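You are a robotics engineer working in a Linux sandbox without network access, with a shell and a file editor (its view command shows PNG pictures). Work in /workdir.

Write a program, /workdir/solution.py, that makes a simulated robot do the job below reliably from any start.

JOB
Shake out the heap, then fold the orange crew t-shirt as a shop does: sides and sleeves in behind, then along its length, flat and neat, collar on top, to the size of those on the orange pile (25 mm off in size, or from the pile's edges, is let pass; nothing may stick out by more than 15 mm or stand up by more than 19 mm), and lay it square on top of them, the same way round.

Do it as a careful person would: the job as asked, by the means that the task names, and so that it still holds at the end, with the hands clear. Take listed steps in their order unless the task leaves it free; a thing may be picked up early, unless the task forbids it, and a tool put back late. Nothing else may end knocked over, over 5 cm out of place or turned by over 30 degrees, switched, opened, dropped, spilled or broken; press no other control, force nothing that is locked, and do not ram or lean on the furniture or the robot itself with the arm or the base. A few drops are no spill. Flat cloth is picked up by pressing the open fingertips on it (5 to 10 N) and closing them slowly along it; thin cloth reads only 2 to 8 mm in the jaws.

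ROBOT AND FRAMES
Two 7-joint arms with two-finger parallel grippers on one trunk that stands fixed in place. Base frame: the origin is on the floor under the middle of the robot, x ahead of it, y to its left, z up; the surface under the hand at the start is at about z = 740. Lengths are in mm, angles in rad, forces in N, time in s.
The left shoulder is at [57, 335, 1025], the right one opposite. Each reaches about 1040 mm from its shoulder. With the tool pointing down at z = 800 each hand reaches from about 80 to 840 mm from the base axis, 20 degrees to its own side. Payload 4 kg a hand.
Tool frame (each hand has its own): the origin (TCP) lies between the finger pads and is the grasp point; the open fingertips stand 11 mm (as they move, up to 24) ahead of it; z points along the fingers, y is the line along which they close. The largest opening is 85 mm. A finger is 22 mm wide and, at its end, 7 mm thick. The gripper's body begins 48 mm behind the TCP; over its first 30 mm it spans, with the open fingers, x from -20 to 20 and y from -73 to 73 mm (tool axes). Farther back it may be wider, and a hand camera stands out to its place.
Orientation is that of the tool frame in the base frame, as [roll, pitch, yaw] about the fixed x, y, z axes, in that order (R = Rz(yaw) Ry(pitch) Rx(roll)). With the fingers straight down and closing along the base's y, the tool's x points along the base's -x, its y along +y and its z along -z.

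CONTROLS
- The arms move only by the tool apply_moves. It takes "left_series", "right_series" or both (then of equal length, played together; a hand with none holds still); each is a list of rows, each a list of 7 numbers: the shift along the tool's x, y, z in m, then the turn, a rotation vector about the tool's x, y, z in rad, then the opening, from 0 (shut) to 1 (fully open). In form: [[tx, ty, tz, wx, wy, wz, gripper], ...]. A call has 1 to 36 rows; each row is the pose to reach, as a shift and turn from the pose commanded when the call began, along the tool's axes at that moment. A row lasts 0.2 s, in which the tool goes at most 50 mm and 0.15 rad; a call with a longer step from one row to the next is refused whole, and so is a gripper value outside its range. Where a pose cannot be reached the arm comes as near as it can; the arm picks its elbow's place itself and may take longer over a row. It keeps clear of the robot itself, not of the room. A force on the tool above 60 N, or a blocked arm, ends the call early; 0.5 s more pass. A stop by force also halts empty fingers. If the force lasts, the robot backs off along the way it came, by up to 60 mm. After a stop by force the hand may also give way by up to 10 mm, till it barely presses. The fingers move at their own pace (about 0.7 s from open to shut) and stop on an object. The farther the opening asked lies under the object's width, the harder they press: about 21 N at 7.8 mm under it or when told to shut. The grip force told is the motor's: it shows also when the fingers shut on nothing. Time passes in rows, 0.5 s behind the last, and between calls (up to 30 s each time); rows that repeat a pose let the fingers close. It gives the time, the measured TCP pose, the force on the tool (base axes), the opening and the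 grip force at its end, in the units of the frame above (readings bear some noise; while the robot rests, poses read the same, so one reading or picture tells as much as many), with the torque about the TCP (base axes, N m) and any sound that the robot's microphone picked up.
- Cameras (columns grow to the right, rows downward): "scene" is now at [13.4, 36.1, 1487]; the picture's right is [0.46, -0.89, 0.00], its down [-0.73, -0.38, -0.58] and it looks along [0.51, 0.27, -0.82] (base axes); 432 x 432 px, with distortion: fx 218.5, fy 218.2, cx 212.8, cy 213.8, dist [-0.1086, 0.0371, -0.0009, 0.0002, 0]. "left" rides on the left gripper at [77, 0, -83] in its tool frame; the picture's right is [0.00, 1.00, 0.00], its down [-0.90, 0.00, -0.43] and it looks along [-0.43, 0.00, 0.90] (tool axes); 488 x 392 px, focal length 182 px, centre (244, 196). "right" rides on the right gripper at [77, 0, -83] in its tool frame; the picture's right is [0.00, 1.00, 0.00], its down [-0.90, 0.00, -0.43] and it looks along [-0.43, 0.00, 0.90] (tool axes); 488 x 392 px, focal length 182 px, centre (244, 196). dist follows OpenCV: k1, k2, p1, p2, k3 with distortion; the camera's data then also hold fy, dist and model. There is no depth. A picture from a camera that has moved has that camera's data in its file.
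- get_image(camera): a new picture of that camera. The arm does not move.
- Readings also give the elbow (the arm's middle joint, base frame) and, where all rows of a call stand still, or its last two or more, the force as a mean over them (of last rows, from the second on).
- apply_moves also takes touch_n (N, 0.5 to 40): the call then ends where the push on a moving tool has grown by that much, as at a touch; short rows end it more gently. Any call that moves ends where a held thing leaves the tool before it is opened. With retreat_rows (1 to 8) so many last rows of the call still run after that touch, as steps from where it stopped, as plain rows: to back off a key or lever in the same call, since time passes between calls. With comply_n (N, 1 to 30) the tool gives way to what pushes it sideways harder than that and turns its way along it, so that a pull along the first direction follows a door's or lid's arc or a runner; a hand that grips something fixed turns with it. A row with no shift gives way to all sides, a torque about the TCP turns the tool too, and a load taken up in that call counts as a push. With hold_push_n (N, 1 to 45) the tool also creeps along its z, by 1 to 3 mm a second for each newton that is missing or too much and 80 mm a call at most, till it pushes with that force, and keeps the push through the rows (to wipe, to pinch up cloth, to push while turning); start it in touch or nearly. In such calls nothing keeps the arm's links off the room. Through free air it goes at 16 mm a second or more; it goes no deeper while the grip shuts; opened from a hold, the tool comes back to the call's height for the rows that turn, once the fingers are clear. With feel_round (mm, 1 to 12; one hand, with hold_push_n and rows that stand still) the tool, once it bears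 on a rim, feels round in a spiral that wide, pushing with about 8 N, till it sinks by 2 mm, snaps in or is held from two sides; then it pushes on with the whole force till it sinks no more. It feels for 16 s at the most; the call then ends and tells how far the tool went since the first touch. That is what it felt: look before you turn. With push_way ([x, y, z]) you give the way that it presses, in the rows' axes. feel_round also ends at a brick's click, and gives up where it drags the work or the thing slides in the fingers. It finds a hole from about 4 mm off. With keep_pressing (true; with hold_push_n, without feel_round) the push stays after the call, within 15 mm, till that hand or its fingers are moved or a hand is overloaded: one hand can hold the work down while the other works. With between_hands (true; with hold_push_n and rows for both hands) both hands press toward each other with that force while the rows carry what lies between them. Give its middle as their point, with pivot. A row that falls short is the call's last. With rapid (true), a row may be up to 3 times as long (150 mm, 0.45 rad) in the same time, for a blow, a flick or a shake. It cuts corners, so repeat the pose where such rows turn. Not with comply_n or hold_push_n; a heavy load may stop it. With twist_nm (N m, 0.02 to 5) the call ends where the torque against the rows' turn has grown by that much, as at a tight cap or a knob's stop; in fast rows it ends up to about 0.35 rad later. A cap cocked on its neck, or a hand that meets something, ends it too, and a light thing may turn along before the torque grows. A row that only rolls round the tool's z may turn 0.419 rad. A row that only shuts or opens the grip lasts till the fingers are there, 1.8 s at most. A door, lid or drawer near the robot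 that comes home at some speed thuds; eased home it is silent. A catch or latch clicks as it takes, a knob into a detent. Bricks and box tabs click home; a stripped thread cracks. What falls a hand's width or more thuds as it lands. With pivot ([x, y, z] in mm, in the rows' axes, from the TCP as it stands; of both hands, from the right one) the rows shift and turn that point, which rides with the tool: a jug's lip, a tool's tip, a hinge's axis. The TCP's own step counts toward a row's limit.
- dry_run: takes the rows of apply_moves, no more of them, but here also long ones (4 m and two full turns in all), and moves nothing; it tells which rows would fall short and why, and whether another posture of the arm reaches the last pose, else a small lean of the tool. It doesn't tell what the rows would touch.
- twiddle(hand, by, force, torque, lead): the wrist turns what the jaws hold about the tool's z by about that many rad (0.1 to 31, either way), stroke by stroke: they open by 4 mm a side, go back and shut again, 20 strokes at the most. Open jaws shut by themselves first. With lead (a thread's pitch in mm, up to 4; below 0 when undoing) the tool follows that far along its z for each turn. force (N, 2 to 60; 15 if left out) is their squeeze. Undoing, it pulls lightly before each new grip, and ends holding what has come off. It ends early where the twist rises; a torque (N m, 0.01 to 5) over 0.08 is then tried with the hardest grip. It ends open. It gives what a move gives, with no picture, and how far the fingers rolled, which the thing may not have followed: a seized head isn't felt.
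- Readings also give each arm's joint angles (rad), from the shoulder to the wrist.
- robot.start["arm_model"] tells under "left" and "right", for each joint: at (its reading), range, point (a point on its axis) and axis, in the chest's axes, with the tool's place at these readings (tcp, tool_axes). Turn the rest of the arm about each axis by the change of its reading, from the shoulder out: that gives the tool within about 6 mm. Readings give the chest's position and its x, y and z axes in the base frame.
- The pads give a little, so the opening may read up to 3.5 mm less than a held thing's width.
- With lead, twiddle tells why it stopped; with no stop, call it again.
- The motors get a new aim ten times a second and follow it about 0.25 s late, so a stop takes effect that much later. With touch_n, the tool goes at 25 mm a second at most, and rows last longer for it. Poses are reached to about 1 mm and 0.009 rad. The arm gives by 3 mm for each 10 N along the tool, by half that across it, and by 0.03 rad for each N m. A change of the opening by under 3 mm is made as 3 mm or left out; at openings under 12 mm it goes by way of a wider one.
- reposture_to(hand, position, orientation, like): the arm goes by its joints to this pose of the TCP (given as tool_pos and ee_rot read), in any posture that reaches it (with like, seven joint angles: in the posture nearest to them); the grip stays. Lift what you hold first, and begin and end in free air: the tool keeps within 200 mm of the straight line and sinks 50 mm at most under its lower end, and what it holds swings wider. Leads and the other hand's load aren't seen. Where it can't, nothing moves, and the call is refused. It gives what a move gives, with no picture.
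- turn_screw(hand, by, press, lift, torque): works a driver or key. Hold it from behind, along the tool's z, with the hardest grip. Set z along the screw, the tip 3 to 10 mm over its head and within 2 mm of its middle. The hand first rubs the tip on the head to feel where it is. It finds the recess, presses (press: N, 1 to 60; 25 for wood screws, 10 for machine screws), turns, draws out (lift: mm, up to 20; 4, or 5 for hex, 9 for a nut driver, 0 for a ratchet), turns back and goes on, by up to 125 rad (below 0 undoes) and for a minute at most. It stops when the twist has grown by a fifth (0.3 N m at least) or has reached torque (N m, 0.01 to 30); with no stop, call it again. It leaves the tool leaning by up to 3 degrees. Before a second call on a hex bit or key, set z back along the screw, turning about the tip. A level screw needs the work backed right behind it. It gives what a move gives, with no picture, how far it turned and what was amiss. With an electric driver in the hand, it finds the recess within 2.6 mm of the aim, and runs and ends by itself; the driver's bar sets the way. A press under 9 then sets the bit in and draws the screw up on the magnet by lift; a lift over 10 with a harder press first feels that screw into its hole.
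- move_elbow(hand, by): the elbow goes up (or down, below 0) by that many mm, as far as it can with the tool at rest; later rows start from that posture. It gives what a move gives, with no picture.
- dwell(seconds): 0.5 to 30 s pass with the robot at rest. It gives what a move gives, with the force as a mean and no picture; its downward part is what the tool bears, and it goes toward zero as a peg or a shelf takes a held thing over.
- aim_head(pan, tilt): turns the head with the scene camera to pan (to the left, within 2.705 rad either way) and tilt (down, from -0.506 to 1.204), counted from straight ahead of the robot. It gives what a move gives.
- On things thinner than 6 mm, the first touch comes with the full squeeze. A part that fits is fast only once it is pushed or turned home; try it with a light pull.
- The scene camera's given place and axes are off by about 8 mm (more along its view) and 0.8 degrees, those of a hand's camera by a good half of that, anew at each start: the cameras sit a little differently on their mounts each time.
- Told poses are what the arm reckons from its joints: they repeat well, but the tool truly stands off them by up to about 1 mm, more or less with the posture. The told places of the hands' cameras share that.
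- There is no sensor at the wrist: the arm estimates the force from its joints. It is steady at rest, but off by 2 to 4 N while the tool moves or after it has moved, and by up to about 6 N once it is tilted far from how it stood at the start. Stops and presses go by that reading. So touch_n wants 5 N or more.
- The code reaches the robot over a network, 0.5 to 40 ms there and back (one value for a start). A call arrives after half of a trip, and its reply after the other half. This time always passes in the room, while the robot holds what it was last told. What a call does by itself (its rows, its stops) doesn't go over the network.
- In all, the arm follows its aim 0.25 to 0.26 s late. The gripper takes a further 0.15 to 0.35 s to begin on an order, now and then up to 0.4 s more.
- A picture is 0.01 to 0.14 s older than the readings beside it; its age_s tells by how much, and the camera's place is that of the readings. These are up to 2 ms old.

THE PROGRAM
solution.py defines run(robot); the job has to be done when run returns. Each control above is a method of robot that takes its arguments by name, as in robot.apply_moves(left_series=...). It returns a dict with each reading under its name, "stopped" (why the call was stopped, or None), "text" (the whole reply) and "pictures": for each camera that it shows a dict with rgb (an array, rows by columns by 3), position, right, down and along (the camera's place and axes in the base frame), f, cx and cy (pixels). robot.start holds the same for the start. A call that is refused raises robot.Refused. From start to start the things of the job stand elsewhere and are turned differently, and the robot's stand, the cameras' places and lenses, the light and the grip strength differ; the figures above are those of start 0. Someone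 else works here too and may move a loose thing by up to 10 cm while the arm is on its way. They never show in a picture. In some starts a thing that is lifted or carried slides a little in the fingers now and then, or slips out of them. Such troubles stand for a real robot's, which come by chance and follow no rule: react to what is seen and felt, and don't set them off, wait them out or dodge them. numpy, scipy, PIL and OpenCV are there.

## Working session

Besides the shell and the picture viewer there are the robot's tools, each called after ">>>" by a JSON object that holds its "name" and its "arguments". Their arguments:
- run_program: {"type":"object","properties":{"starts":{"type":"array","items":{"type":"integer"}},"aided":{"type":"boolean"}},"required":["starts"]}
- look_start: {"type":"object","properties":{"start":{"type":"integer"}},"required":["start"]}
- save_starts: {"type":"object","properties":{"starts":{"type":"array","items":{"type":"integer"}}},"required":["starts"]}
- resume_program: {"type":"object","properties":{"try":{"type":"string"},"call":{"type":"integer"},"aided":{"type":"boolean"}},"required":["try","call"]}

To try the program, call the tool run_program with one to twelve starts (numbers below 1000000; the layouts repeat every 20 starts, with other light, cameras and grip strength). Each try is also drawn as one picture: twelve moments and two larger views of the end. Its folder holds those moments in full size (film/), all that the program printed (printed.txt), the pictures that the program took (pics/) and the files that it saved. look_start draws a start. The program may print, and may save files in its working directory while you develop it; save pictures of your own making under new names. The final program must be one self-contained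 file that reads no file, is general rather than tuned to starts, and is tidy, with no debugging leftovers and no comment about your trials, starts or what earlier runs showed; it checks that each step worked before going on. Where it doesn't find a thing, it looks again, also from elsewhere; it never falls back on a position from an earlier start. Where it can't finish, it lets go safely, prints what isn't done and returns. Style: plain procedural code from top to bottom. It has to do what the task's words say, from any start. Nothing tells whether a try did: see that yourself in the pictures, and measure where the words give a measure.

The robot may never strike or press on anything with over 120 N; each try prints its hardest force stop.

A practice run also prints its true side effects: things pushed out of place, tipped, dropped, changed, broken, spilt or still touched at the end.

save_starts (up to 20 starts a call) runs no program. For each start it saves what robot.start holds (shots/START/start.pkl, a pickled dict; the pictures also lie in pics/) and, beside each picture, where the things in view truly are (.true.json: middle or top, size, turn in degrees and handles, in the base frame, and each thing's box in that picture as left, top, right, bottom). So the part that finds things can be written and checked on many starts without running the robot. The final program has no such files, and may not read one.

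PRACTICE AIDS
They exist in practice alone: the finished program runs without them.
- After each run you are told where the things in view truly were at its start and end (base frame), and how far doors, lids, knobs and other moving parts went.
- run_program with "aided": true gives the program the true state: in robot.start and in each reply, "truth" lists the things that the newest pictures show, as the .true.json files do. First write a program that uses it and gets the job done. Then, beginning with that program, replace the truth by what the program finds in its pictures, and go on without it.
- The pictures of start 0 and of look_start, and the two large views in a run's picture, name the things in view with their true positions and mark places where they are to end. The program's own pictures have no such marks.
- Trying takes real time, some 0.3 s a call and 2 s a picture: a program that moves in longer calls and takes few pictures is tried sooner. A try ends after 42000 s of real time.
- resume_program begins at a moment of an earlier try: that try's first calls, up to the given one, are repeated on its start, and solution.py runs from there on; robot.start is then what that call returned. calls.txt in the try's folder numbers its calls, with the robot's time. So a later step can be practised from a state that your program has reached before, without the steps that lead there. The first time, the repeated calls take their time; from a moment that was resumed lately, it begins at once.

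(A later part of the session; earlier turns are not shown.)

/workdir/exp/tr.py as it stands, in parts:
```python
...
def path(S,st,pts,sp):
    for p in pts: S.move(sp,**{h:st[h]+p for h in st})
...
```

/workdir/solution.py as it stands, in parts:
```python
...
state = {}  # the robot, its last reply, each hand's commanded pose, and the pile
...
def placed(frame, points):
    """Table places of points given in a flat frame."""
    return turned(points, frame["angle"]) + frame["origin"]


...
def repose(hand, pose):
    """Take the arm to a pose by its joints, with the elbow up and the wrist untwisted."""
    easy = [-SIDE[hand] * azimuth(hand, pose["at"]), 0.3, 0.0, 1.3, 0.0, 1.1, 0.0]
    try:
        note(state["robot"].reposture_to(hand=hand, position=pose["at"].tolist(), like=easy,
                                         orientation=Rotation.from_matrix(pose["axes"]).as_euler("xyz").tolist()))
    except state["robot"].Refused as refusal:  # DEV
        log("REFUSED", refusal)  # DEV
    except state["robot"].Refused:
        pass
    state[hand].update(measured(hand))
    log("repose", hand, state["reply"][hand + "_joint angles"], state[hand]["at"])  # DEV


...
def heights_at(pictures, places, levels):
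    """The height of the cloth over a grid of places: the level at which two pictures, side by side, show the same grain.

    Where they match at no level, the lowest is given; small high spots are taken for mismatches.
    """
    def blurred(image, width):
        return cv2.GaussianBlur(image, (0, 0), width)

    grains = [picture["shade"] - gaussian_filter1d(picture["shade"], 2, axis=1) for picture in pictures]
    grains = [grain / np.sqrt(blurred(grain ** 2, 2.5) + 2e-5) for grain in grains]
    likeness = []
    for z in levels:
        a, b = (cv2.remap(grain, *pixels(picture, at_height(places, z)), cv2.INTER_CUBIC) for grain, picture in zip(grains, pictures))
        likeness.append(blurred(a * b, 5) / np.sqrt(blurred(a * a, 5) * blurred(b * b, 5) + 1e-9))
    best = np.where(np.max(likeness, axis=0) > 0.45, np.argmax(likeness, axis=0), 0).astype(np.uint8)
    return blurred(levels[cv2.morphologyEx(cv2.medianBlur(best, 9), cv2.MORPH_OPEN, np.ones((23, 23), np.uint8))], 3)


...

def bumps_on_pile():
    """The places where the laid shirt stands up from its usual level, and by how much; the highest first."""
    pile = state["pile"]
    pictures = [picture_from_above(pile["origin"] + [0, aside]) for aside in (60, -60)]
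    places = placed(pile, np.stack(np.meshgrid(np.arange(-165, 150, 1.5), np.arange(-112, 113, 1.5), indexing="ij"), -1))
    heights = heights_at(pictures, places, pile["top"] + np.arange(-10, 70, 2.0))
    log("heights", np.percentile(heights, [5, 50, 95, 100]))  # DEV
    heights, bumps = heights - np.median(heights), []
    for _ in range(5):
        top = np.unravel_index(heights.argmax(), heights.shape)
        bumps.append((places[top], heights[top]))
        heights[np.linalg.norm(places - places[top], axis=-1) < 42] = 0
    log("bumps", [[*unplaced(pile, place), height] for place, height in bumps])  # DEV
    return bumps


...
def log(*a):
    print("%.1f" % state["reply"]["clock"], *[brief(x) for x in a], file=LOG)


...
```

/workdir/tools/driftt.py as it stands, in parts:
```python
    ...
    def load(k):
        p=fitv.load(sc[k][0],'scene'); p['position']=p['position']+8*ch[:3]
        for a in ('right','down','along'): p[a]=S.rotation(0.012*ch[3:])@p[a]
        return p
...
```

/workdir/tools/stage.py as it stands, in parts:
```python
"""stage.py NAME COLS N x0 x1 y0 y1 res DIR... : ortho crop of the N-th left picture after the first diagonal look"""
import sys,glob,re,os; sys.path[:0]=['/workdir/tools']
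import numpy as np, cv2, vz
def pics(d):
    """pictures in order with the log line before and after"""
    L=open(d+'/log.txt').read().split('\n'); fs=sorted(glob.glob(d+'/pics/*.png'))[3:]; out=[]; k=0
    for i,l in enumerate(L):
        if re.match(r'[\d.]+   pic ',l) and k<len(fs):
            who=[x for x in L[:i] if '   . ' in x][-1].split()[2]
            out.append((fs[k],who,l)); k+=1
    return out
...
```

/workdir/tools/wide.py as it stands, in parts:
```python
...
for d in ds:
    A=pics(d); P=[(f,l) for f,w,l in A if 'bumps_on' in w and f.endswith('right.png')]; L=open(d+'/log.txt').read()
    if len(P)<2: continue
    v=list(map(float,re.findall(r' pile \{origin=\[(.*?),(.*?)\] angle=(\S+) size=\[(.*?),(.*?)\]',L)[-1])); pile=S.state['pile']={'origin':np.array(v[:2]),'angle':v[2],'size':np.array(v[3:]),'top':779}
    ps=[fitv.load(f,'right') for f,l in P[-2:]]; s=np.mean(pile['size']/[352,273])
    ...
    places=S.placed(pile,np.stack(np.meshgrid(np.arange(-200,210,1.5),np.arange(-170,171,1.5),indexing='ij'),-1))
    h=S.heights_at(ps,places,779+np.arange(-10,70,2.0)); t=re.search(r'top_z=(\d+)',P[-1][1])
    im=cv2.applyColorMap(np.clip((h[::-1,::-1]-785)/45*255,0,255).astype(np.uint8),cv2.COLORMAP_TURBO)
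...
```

View /workdir/view/wide.png

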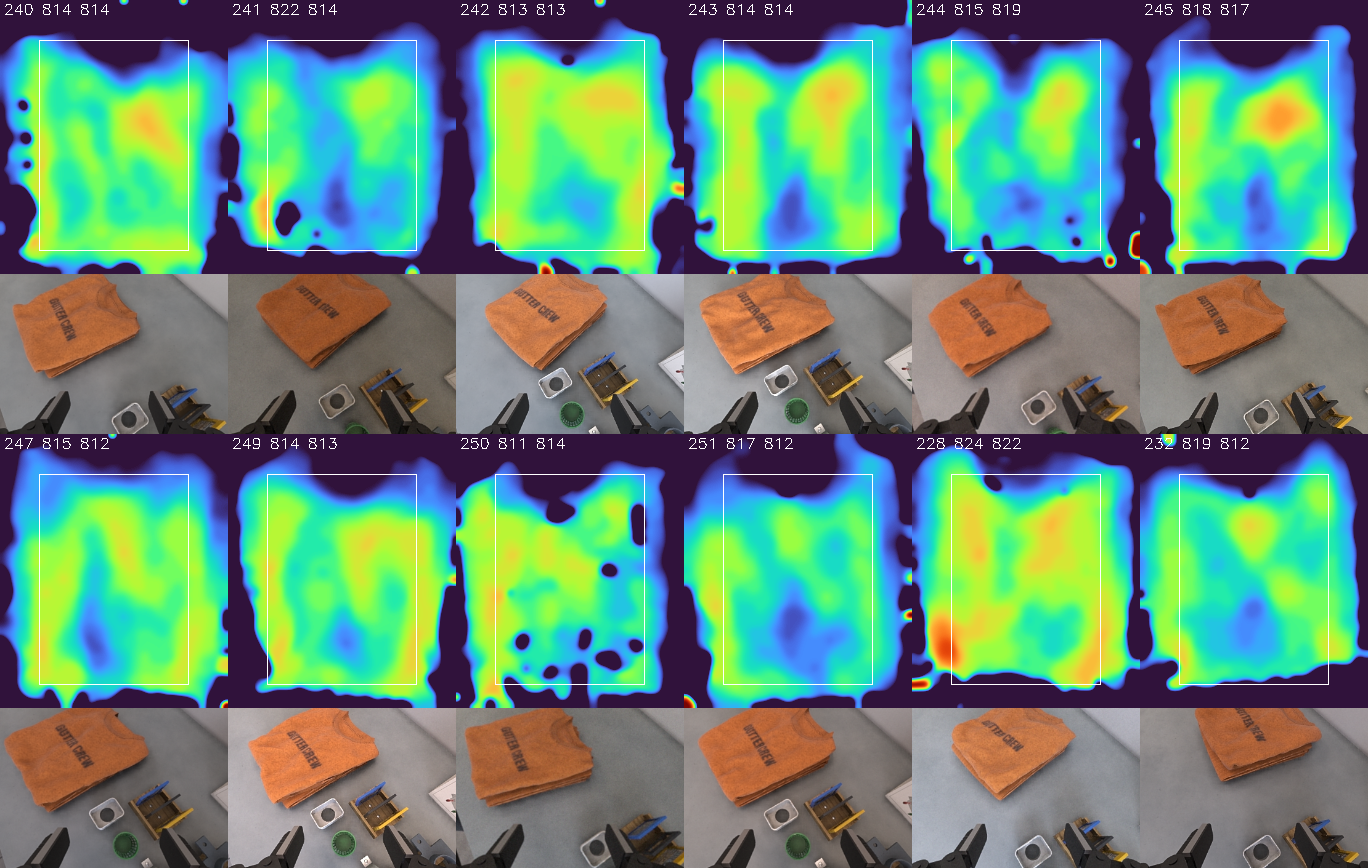

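```bash
cd /workdir && cat > /tmp/hk.py <<'EOF'
import sys,re,glob,json,os,cv2,numpy as np
ds=sorted(glob.glob('/workdir/runs/019_start???')+glob.glob('/workdir/runs/020_start???')+glob.glob('/workdir/runs/018_start???')); os.chdir('/tmp/w1'); sys.path[:0]=['/workdir','/workdir/tools']
import solution as S, fitv, inspect
from stage import pics
src=inspect.getsource(S.heights_at).replace('(23, 23)','(KK, KK)'); exec(src,S.__dict__)
E={}
for d in ds:
    A=pics(d); P=[(f,l) for f,w,l in A if 'bumps_on' in w and f.endswith('right.png')]; L=open(d+'/log.txt').read()
    if len(P)<2: continue
    v=list(map(float,re.findall(r' pile \{origin=\[(.*?),(.*?)\] angle=(\S+) size=\[(.*?),(.*?)\]',L)[-1])); pile=S.state['pile']={'origin':np.array(v[:2]),'angle':v[2],'size':np.array(v[3:]),'top':779}
    out=d[-3:]
    for k in (0,len(P)-2):
        ps=[fitv.load(f,'right') for f,l in P[k:k+2]]; s=np.mean(pile['size']/[352,273])
        for p in ps: p['position']=p['position']+[0,0,458*(1/s-1)]
        t=int(re.search(r'top_z=(\d+)',P[k][1])[1]); out+=' | true %d'%t
        for KK,w in ((23,112),(15,124),(11,124),(7,124)):
            S.KK=KK
            G=np.stack(np.meshgrid(np.arange(-165,150,1.5),np.arange(-w,w+1,1.5),indexing='ij'),-1)
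            h=S.heights_at(ps,S.placed(pile,G),779+np.arange(-10,70,2.0)); at=G[np.unravel_index(h.argmax(),h.shape)]
            out+=' %3.0f'%(h.max()-t); E.setdefault(KK,[]).append(h.max()-t)
        out+=' at %4.0f %4.0f'%tuple(at)
    print(out,flush=True)
print({k:(np.mean(v).round(1),np.std(v).round(1)) for k,v in E.items()})
EOF
python3 /tmp/hk.py
```

```text
212 | true 828  -1  -1  12  16 at   -6 -102 | true 819  -4  -2  -2  -2 at   39  -46
213 | true 824   1   3   3   3 at   52   34 | true 817  -4  -2  -2  -2 at   58   24
214 | true 824  -7  -5  -5  -5 at   60  -43 | true 815   0   0   0   2 at   24   72
215 | true 820  -1   3   9   9 at -165  124 | true 815  -2  14  14  16 at -165  124
216 | true 820  -7  -5  -5   5 at -165   38 | true 840  -9  -5  -5  -1 at -150 -102
217 | true 824  -7  -5  -3  -3 at -141  114 | true 813  -2  -2  -0  -0 at -140  124
218 | true 823  -2  -0  -0   4 at  -86  124 | true 816  -3  -3  19  25 at -118  124
225 | true 826  -7  -5  -3   6 at -108  124 | true 815  -0  -0  -0  -0 at   22  -26
226 | true 825  -6  -2  -2  -2 at   30    8 | true 816  -5  -3  -1  -1 at   22    4
227 | true 826  -1   1   8  11 at -102  124 | true 860 -17 -13 -13 -13 at   20  -61
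228 | true 827 -10  -4   3   4 at -117  124 | true 824 -11  -1  -1   1 at -110  124
229 | true 816  -3  -3  -1  -1 at -165  -38 | true 813  -6  -4  -2  -2 at   78  124
230 | true 823  -2  -0  -0   2 at   30   -8 | true 816  -5  -1  -1  -1 at    8   -8
231 | true 815  -2   0   2   2 at  -52  114 | true 811  -4   4   9  11 at -159   77
232 | true 824  -5  -3  -1  -1 at   80    5 | true 819 -10  -6  -4  -3 at -141  112
233 | true 821  -0  -0   2   2 at   60   62 | true 815  -4  -2  -0   3 at -165   56
234 | true 817   0   2  25  28 at -165  -66 | true 814  -1   5   7   7 at -148  -80
235 | true 818  -7  -3  -1  -1 at   46 -124 | true 815 -10  -6  -6  -6 at  -33 -124
236 | true 826  -9  -9  -7  -7 at -141  106 | true 814  -3  -1  -1   1 at -165  104
237 | true 820  -3  -3  -3  -3 at   54  -43 | true 814  -3  -3  -1  -1 at    8  -24
239 | true 829   4   4   6   6 at -124   10 | true 822  -7  -1   1   2 at -120   96
240 | true 821  -2  -0   2   2 at    8  -55 | true 814  -3  -1   1   3 at -148  124
241 | true 824  -9  -3  -3  -3 at  -68  124 | true 822 -15  -5  -5  -5 at  -98  124
242 | true 822  -1   1   1   1 at   56  -55 | true 813  -2  -0  -0  -0 at   63  -50
243 | true 825  -4  -4  -2  -2 at   66  -48 | true 814  -1  -1   1   1 at   68  -50
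244 | true 825  -2  -0  -0  -0 at   52  -49 | true 815  -6  -4  -4  -2 at   60  -49
245 | true 828  -5  -3  -3  -2 at   40  -40 | true 818  -3  -1  -1  -1 at   34  -40
247 | true 826  -7  -5  -5  -5 at   16  124 | true 815  -4  -2  -2  -2 at -104  122
249 | true 823  -6  -6  -4  11 at -111  124 | true 814  -3  -1  -1   0 at  -88 -124
250 | true 817  -0   2   2   3 at  -76  124 | true 811  -2   2   4   4 at  -40  124
251 | true 826  -7  -3  -1   0 at -126  114 | true 817 -10  -8  -6  -4 at  -48  124
{23: (np.float64(-4.5), np.float64(3.8)), 15: (np.float64(-1.8), np.float64(3.8)), 11: (np.float64(0.3), np.float64(6.0)), 7: (np.float64(1.7), np.float64(6.8))}
```

```bash
cd /workdir && python3 - <<'EOF'
import re,glob
for d in sorted(glob.glob('runs/01[2-9]_*')+glob.glob('runs/020_*')):
    L=open(d+'/log.txt').read()
    n=len(re.findall(r' depth ',L))
    if n>1:
        print(d[5:])
        for l in L.split('\n'):
            if re.match(r'\S+ (hang|span|depth|crease|SETBACK|END|trail) ',l): print('    ',l[:90])
            elif re.match(r'\S+ FIT',l): print('    ',re.sub(r' (origin|face|sh|sl|side|hem)=\S+','',l))
EOF
```

```text
012_start139
     8.4 FIT {score=346 angle=2.21 ink=0.00 area=38 neck=0.00
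     19.6 hang right 605
     23.6 trail 323 633
     37.9 span 573 720 719
     40.6 depth 426
     52.7 FIT {score=1174 angle=1.72 ink=0.00 area=200 neck=0.79
     52.7 crease [-0.92,236] 9 [-223,567]
     56.1 SETBACK a move was refused: the controller broke the call off; the robot may have mov
     72.2 FIT {score=1254 angle=1.72 ink=0.00 area=201 neck=0.92
     95.0 hang right 673
     98.1 trail 301 691
     110.3 span 631 720 724
     113.0 depth 350
     126.4 FIT {score=474 angle=3.02 ink=0.00 area=156 neck=0.00
012_start142
     8.9 FIT {score=350 angle=2.21 ink=0.00 area=39 neck=0.00
     22.8 hang right 609
     26.2 trail 329 641
     38.8 span 581 720 719
     41.1 depth 430
     55.0 FIT {score=1220 angle=1.74 ink=0.00 area=207 neck=0.88
     55.0 crease [-0.90,225] 3.48 [-230,578]
     66.3 FIT {score=1220 angle=1.77 ink=0.00 area=207 neck=0.00
     66.3 SETBACK the shirt did not open flat
     72.2 FIT {score=397 angle=-2.71 ink=0.00 area=116 neck=0.63
     90.7 hang right 509
     94.3 trail 301 520
     113.1 hang left 740
     116.9 trail 357 778
     127.6 span 650 720 704
     130.4 depth 334
     141.7 FIT {score=404 angle=1.22 ink=0.00 area=171 neck=0.80
013_start157
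     8.1 FIT {score=339 angle=2.20 ink=0.00 area=40 neck=0.00
     21.6 hang right 625
     24.9 trail 331 660
     38.7 span 600 720 719
     41.6 depth 450
     55.1 FIT {score=1194 angle=1.73 ink=0.00 area=211 neck=0.90
     55.1 crease [-0.90,219] -3.27 [-249,575]
     77.6 SETBACK the shirt did not open flat
     86.3 hang right 705
     89.5 trail 281 712
     101.9 span 650 720 721
     104.5 depth 406
     117.0 FIT {score=994 angle=1.72 ink=0.00 area=172 neck=0.85
     117.0 crease [-0.90,287] 66 [-234,610]
014_start165
     10.6 FIT {score=383 angle=-0.87 ink=0.00 area=42 neck=0.00
     23.3 hang right 740
     26.5 trail 371 806
     39.6 span 650 720 720
     42.3 depth 450
     54.9 FIT {score=1134 angle=1.71 ink=0.00 area=194 neck=0.64
     54.9 crease [-0.76,221] 32 [-266,555]
     61.2 hang right 740
     65.0 trail 368 804
     79.7 span 650 720 719
     82.8 depth 482
     97.0 FIT {score=1072 angle=1.73 ink=0.00 area=175 neck=0.86
     97.0 crease [-0.75,259] 74 [-263,572]
014_start167
     10.8 FIT {score=381 angle=-0.87 ink=0.00 area=42 neck=0.00
     26.7 hang right 740
     29.7 trail 333 781
     43.6 span 650 720 721
     46.6 depth 446
     59.1 FIT {score=1353 angle=1.67 ink=0.00 area=202 neck=0.90
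     59.1 crease [-0.92,249] 21 [-282,542]
     72.1 SETBACK a move was stopped: stopped in row 8 (left hand): the held thing left the too
     79.9 hang right 740
     83.7 trail 329 778
     97.3 span 650 720 721
     100.0 depth 454
     114.2 FIT {score=1278 angle=1.66 ink=0.00 area=202 neck=0.85
     114.2 crease [-1.01,270] 22 [-284,545]
     131.9 FIT {score=1278 angle=1.65 ink=0.00 area=227 neck=0.83
     214.6 END 8 [18,31,21,17]
014_start169
     8.7 FIT {score=385 angle=-0.87 ink=0.00 area=42 neck=0.00
     22.1 hang right 740
     25.9 trail 339 785
     39.8 span 650 720 718
     42.2 depth 430
     55.3 FIT {score=1334 angle=1.68 ink=0.00 area=202 neck=0.84
     55.3 crease [-0.88,240] 22 [-270,540]
     70.1 SETBACK a move was stopped: stopped in row 9 (left hand): the held thing left the too
     78.1 hang right 740
     81.9 trail 332 780
     96.5 span 650 720 718
     98.8 depth 466
     112.4 FIT {score=1169 angle=1.71 ink=0.00 area=197 neck=0.80
     112.4 crease [-0.85,239] 29 [-267,553]
     136.7 FIT {score=1169 angle=1.70 ink=0.00 area=230 neck=0.80
     229.4 END 10 [16,53,31,33]
014_start170
     10.2 FIT {score=381 angle=-0.87 ink=0.00 area=43 neck=0.00
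     21.9 hang right 740
     25.0 trail 343 788
     38.0 span 650 720 719
     40.9 depth 426
     53.5 FIT {score=1181 angle=1.58 ink=0.00 area=181 neck=0.78
     53.5 crease [-1.03,323] 68 [-302,544]
     60.4 hang right 740
     64.1 trail 327 777
     79.0 span 650 720 719
     82.8 depth 446
     96.9 FIT {score=1089 angle=1.63 ink=0.00 area=206 neck=0.64
     96.9 crease [-0.98,248] 5.42 [-314,541]
     123.2 FIT {score=1089 angle=1.62 ink=0.00 area=230 neck=0.84
     166.4 SETBACK a hand could not get to its place
018_start222
     8.6 FIT {score=346 angle=2.20 ink=0.00 area=40 neck=0.00
     22.5 hang right 589
     26.4 trail 328 620
     41.5 span 560 720 719
     44.2 depth 414
     58.1 FIT {score=1106 angle=1.70 ink=0.00 area=206 neck=0.65
     58.1 crease [-0.94,245] 13 3.31 [-235,581]
     67.6 SETBACK a move was stopped: stopped in row 14 (left hand): the held thing left the to
     78.1 hang right 697
     81.2 trail 277 700
     94.7 span 640 720 719
     97.1 depth 394
     108.8 FIT {score=648 angle=1.72 ink=0.00 area=173 neck=0.59
019_start238
     8.9 FIT {score=340 angle=2.20 ink=0.00 area=40 neck=0.00
     20.7 hang right 641
     24.6 trail 347 687
     38.6 span 627 720 720
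     41.4 depth 438
     54.5 FIT {score=1125 angle=1.71 ink=0.00 area=203 neck=0.71
     54.5 crease [-0.97,252] 13 2.11 [-241,565]
     72.2 SETBACK the shirt did not open flat
     80.2 hang right 633
     83.5 trail 311 655
     97.8 span 595 720 719
     100.3 depth 442
     112.1 FIT {score=1237 angle=1.67 ink=0.00 area=202 neck=0.93
     112.1 crease [-1.03,272] 18 2.94 [-246,569]
     140.4 SETBACK the shirt did not open flat
020_start248
     8.9 FIT {score=344 angle=2.21 ink=0.00 area=39 neck=0.00
     24.3 hang right 601
     28.2 trail 329 633
     42.7 span 573 720 719
     45.5 depth 430
     58.1 FIT {score=1250 angle=1.70 ink=0.00 area=200 neck=0.88
     58.1 crease [-0.98,261] 19 3.52 [-240,567]
     68.0 SETBACK a move was stopped: stopped in row 9 (left hand): the held thing left the too
     73.9 hang right 673
     77.7 trail 275 674
     91.8 span 614 720 719
     94.6 depth 374
     106.0 FIT {score=872 angle=1.63 ink=0.00 area=153 neck=0.65
     106.0 crease [-1.19,431] 137 16 [-223,601]
```

```bash
cd /workdir && wc -l src/*.py && cat src/a_head.py src/b_motion.py
```

```text
  136 src/a_head.py
  129 src/b_motion.py
  204 src/c_vision.py
  140 src/d_fit.py
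  259 src/e_steps.py
  333 src/f_fold.py
  108 src/g_run.py
   76 src/z_dev.py
 1385 total
"""Shake out the heaped t-shirt, fold it as a shop does and lay it on the pile."""

import re

import cv2
import numpy as np
from scipy.ndimage import gaussian_filter1d
from scipy.spatial import cKDTree
from scipy.spatial.transform import Rotation

HANDS = ("left", "right")
OTHER = {"left": "right", "right": "left"}
SIDE = {"left": 1.0, "right": -1.0}
SHOULDER = {"left": np.array([57.0, 335.0, 1025.0]), "right": np.array([57.0, -335.0, 1025.0])}
HAND_LENGTH = 310.0  # from the wrist to the tool's origin
CAMERA_ON_HAND = np.array([77.0, 0.0, -83.0])
JAWS = 85.0
TABLE = 740.0
TABLE_EDGE = 245.0
UP = np.array([0.0, 0.0, 1.0])

state = {}  # the robot, its last reply, each hand's commanded pose, and the pile


class Setback(Exception):
    """A step did not work, so that the shirt has to be looked at afresh."""


class DeadEnd(Exception):
    """The job cannot be finished."""


# ---------------------------------------------------------------- geometry

def unit(vector):
    vector = np.asarray(vector, float)
    return vector / max(np.linalg.norm(vector), 1e-9)


def heading(angle):
    return np.array([np.cos(angle), np.sin(angle)])


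def angle_of(vector):
    return float(np.arctan2(vector[1], vector[0]))


def wrapped(angle):
    return (angle + np.pi) % (2 * np.pi) - np.pi


def distance(a, b):
    return float(np.linalg.norm(np.subtract(a, b)))


def at_height(spots, z):
    spots = np.asarray(spots, float)[..., :2]
    return np.concatenate([spots, np.full(spots.shape[:-1] + (1,), z)], -1)


def turned(points, angle):
    c, s = np.cos(angle), np.sin(angle)
    return np.asarray(points, float) @ np.array([[c, s], [-s, c]])


def placed(frame, points):
    """Table places of points given in a flat frame."""
    return turned(points, frame["angle"]) + frame["origin"]


def mirrored(point, line):
    along = unit(line[1] - line[0])
    return 2 * (line[0] + (point - line[0]) @ along * along) - point


def unplaced(frame, points):
    return turned(np.asarray(points, float) - frame["origin"], -frame["angle"])


def rotation(vector):
    return Rotation.from_rotvec(vector).as_matrix()


def turn_between(first, second):
    return Rotation.from_matrix(first.T @ second).as_rotvec()


def azimuth(hand, point):
    return angle_of(np.asarray(point[:2]) - SHOULDER[hand][:2])


def pointing(yaw, lean=0.0, toward=None):
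    """Fingers down with the tool's x at yaw, then leant toward a bearing (by default the yaw)."""
    toward = yaw if toward is None else toward
    upright = rotation(yaw * UP) @ np.diag([1.0, -1.0, -1.0])
    return rotation(lean * np.array([np.sin(toward), -np.cos(toward), 0.0])) @ upright


def tilt_and_yaw(axes):
    """An orientation as the turn that leans it from upright, and its yaw."""
    tilt = unit(np.cross(axes[:, 2], UP)) * np.arccos(np.clip(-axes[2, 2], -1, 1))
    return tilt, angle_of((rotation(-tilt) @ axes)[:, 0])


def wrist_span(hand, point, axes):
    return distance(point - HAND_LENGTH * axes[:, 2], SHOULDER[hand])


def in_air(hand, point, yaw=None):
    """A pose in free air, leaning away from the shoulder as far as the reach asks."""
    point, away = np.asarray(point, float), azimuth(hand, point)
    choices = [pointing(away if yaw is None else yaw, lean, away) for lean in np.arange(0, 1.56, 0.03)]
    return {"at": point, "axes": min(choices, key=lambda axes: max(wrist_span(hand, point, axes), 630.0))}


def tips_ahead(width):
    """How far the fingertips stand ahead of the tool's origin at an opening."""
    return 11 + 55 * (np.sqrt(1 - (0.652 - (JAWS - width) / 114) ** 2) - 0.758)


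def table_axes(hand, spot, yaw=None, least=0.0):
    """An orientation with both fingertips level that reaches the spot, its yaw near the one asked."""
    away = azimuth(hand, spot)
    off = 0.0 if yaw is None else wrapped(2 * (yaw - away)) / 2
    choices = [pointing(away + share * off, lean) for share in np.linspace(1, 0, 11) for lean in np.arange(least, 1.07, 0.02)]
    return min(choices, key=lambda axes: max(wrist_span(hand, tips_on(spot, TABLE, axes)["at"], axes), 712.0))


def within_reach(hand, spots, reach=975.0):
    spots = np.asarray(spots)
    return (np.linalg.norm(spots - SHOULDER[hand][:2], axis=-1) < reach) & (spots[..., 0] > TABLE_EDGE + 5)


def tips_on(spot, z, axes, width=5.0):
    """The pose in which the lowest edge of the fingertips is at height z over the spot."""
    return {"at": at_height(spot, z + 11 * abs(axes[2, 0])) - tips_ahead(width) * axes[:, 2], "axes": axes}


# ---------------------------------------------------------------- motion

def measured(hand):
    reply = state["reply"]
    return {"at": np.array(reply[hand + "_tool_pos"], float),
            "axes": Rotation.from_euler("xyz", reply[hand + "_ee_rot"]).as_matrix()}


def lag(hand, pose):
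    """How far the hand is from a pose, in mm; a radian counts as 150 mm."""
    now = measured(hand)
    return max(distance(now["at"], pose["at"]), 150 * np.linalg.norm(turn_between(now["axes"], pose["axes"])))


def note(reply):
    """Keep a reply; a hand that is not where it was sent goes on from where it is."""
    state["reply"] = reply
    for hand in HANDS:
        if lag(hand, state[hand]) > 8:
            state[hand].update(measured(hand))


def waypoints(legs, speed):
    """Cut legs into rows. A leg names, for either hand, a new place, axes or opening."""
    hands = [hand for hand in HANDS if any(hand in leg for leg in legs)]
    rows = {hand: [dict(state[hand])] for hand in hands}
    for leg in legs:
        starts = {hand: rows[hand][-1] for hand in hands}
        ends = {hand: {**starts[hand], **leg.get(hand, {})} for hand in hands}
        turns = {hand: turn_between(starts[hand]["axes"], ends[hand]["axes"]) for hand in hands}
        way = max(distance(starts[hand]["at"], ends[hand]["at"]) for hand in hands)
        turn = max(np.linalg.norm(turns[hand]) for hand in hands)
        count = int(np.ceil(max(leg.get("rows", 1), way / (0.2 * leg.get("speed", speed)), turn / 0.3)))
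        for hand in hands:
            start, end = starts[hand], ends[hand]
            rows[hand] += [{"at": start["at"] + share * (end["at"] - start["at"]),
                            "axes": start["axes"] @ rotation(share * turns[hand]),
                            "open": start["open"] + share * (end["open"] - start["open"])}
                           for share in np.arange(1, count + 1) / count]
    return {hand: rows[hand][1:] for hand in hands}


def send(rows, **options):
    """Send one call's rows; gives the reason why it was stopped, if it was."""
    series = {}
    for hand, poses in rows.items():
        at, axes = state[hand]["at"], state[hand]["axes"]
        series[hand + "_series"] = [[*(axes.T @ (pose["at"] - at) / 1000).tolist(),
                                     *turn_between(axes, pose["axes"]).tolist(),
                                     float(np.clip(pose["open"] / JAWS, 0, 1))] for pose in poses]
    try:
        reply = state["robot"].apply_moves(**series, **options)
    except state["robot"].Refused as refusal:
        log("REFUSED", refusal)  # DEV
        raise Setback("a move was refused: %s" % refusal) from None
    for hand, poses in rows.items():
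        state[hand] = dict(poses[-1])
    note(reply)
    trace(rows, reply)  # DEV
    if reply["stopped"] or not options.get("rapid"):
        for hand in rows:
            state[hand].update(measured(hand))
    return reply["stopped"]


def play(rows):
    """Run one call's rows. Where some of the cloth leaves the fingers but they still hold, go on."""
    keeping = [hand for hand in HANDS if holds(hand) and (hand not in rows or rows[hand][-1]["open"] == 0)]
    for _ in range(3):
        stopped = send(rows, rapid=True)
        if not stopped:
            return
        row = re.search(r"row (\d+).*left the tool", stopped)
        if not row or not all(holds(hand) for hand in keeping):
            break
        legs = [dict(zip(rows, poses)) for poses in zip(*rows.values())]
        rows = waypoints(legs[min(int(row[1]), len(legs)) - 1:], 650.0)
    raise Setback("a move was stopped: %s" % stopped)


def move(*legs, speed=450.0):
    """Run legs in calls of a few seconds each, and make sure that the hands arrive."""
    rows = waypoints(legs, speed)
    count = len(next(iter(rows.values())))
    for part in np.array_split(np.arange(count), int(np.ceil(count / 15))):
        play({hand: [poses[row] for row in part] for hand, poses in rows.items()})
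        goals = {hand: poses[part[-1]] for hand, poses in rows.items()}
        if max(lag(hand, goals[hand]) for hand in goals) > 10:
            play({hand: poses[:36] for hand, poses in waypoints([goals, {}], 250.0).items()})
        if max(lag(hand, goals[hand]) for hand in goals) > 40:
            raise Setback("a hand could not get to its place")


def repose(hand, pose):
    """Take the arm to a pose by its joints, with the elbow up and the wrist untwisted."""
    easy = [-SIDE[hand] * azimuth(hand, pose["at"]), 0.3, 0.0, 1.3, 0.0, 1.1, 0.0]
    try:
        note(state["robot"].reposture_to(hand=hand, position=pose["at"].tolist(), like=easy,
                                         orientation=Rotation.from_matrix(pose["axes"]).as_euler("xyz").tolist()))
    except state["robot"].Refused as refusal:  # DEV
        log("REFUSED", refusal)  # DEV
    except state["robot"].Refused:
        pass
    state[hand].update(measured(hand))
    log("repose", hand, state["reply"][hand + "_joint angles"], state[hand]["at"])  # DEV


def untwist(hand):
    """Bring back an arm that has wound itself toward the end of a joint's range."""
    joints = state["reply"][hand + "_joint angles"]
    if abs(joints[2]) > 1.3 or abs(joints[4]) > 1.7:
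        repose(hand, state[hand])


def shifted(hands, shift):
    return {hand: {"at": state[hand]["at"] + shift} for hand in hands}


def holds(hand):
    return state[hand]["open"] == 0 and state["reply"][hand + "_gripper_width"] > 1.0


def carry(hands, *legs, speed=450.0):
    """Move, and make sure that these hands still hold the cloth."""
    move(*legs, speed=speed)
    if not all(holds(hand) for hand in hands):
        raise Setback("the cloth slipped from the fingers")
```

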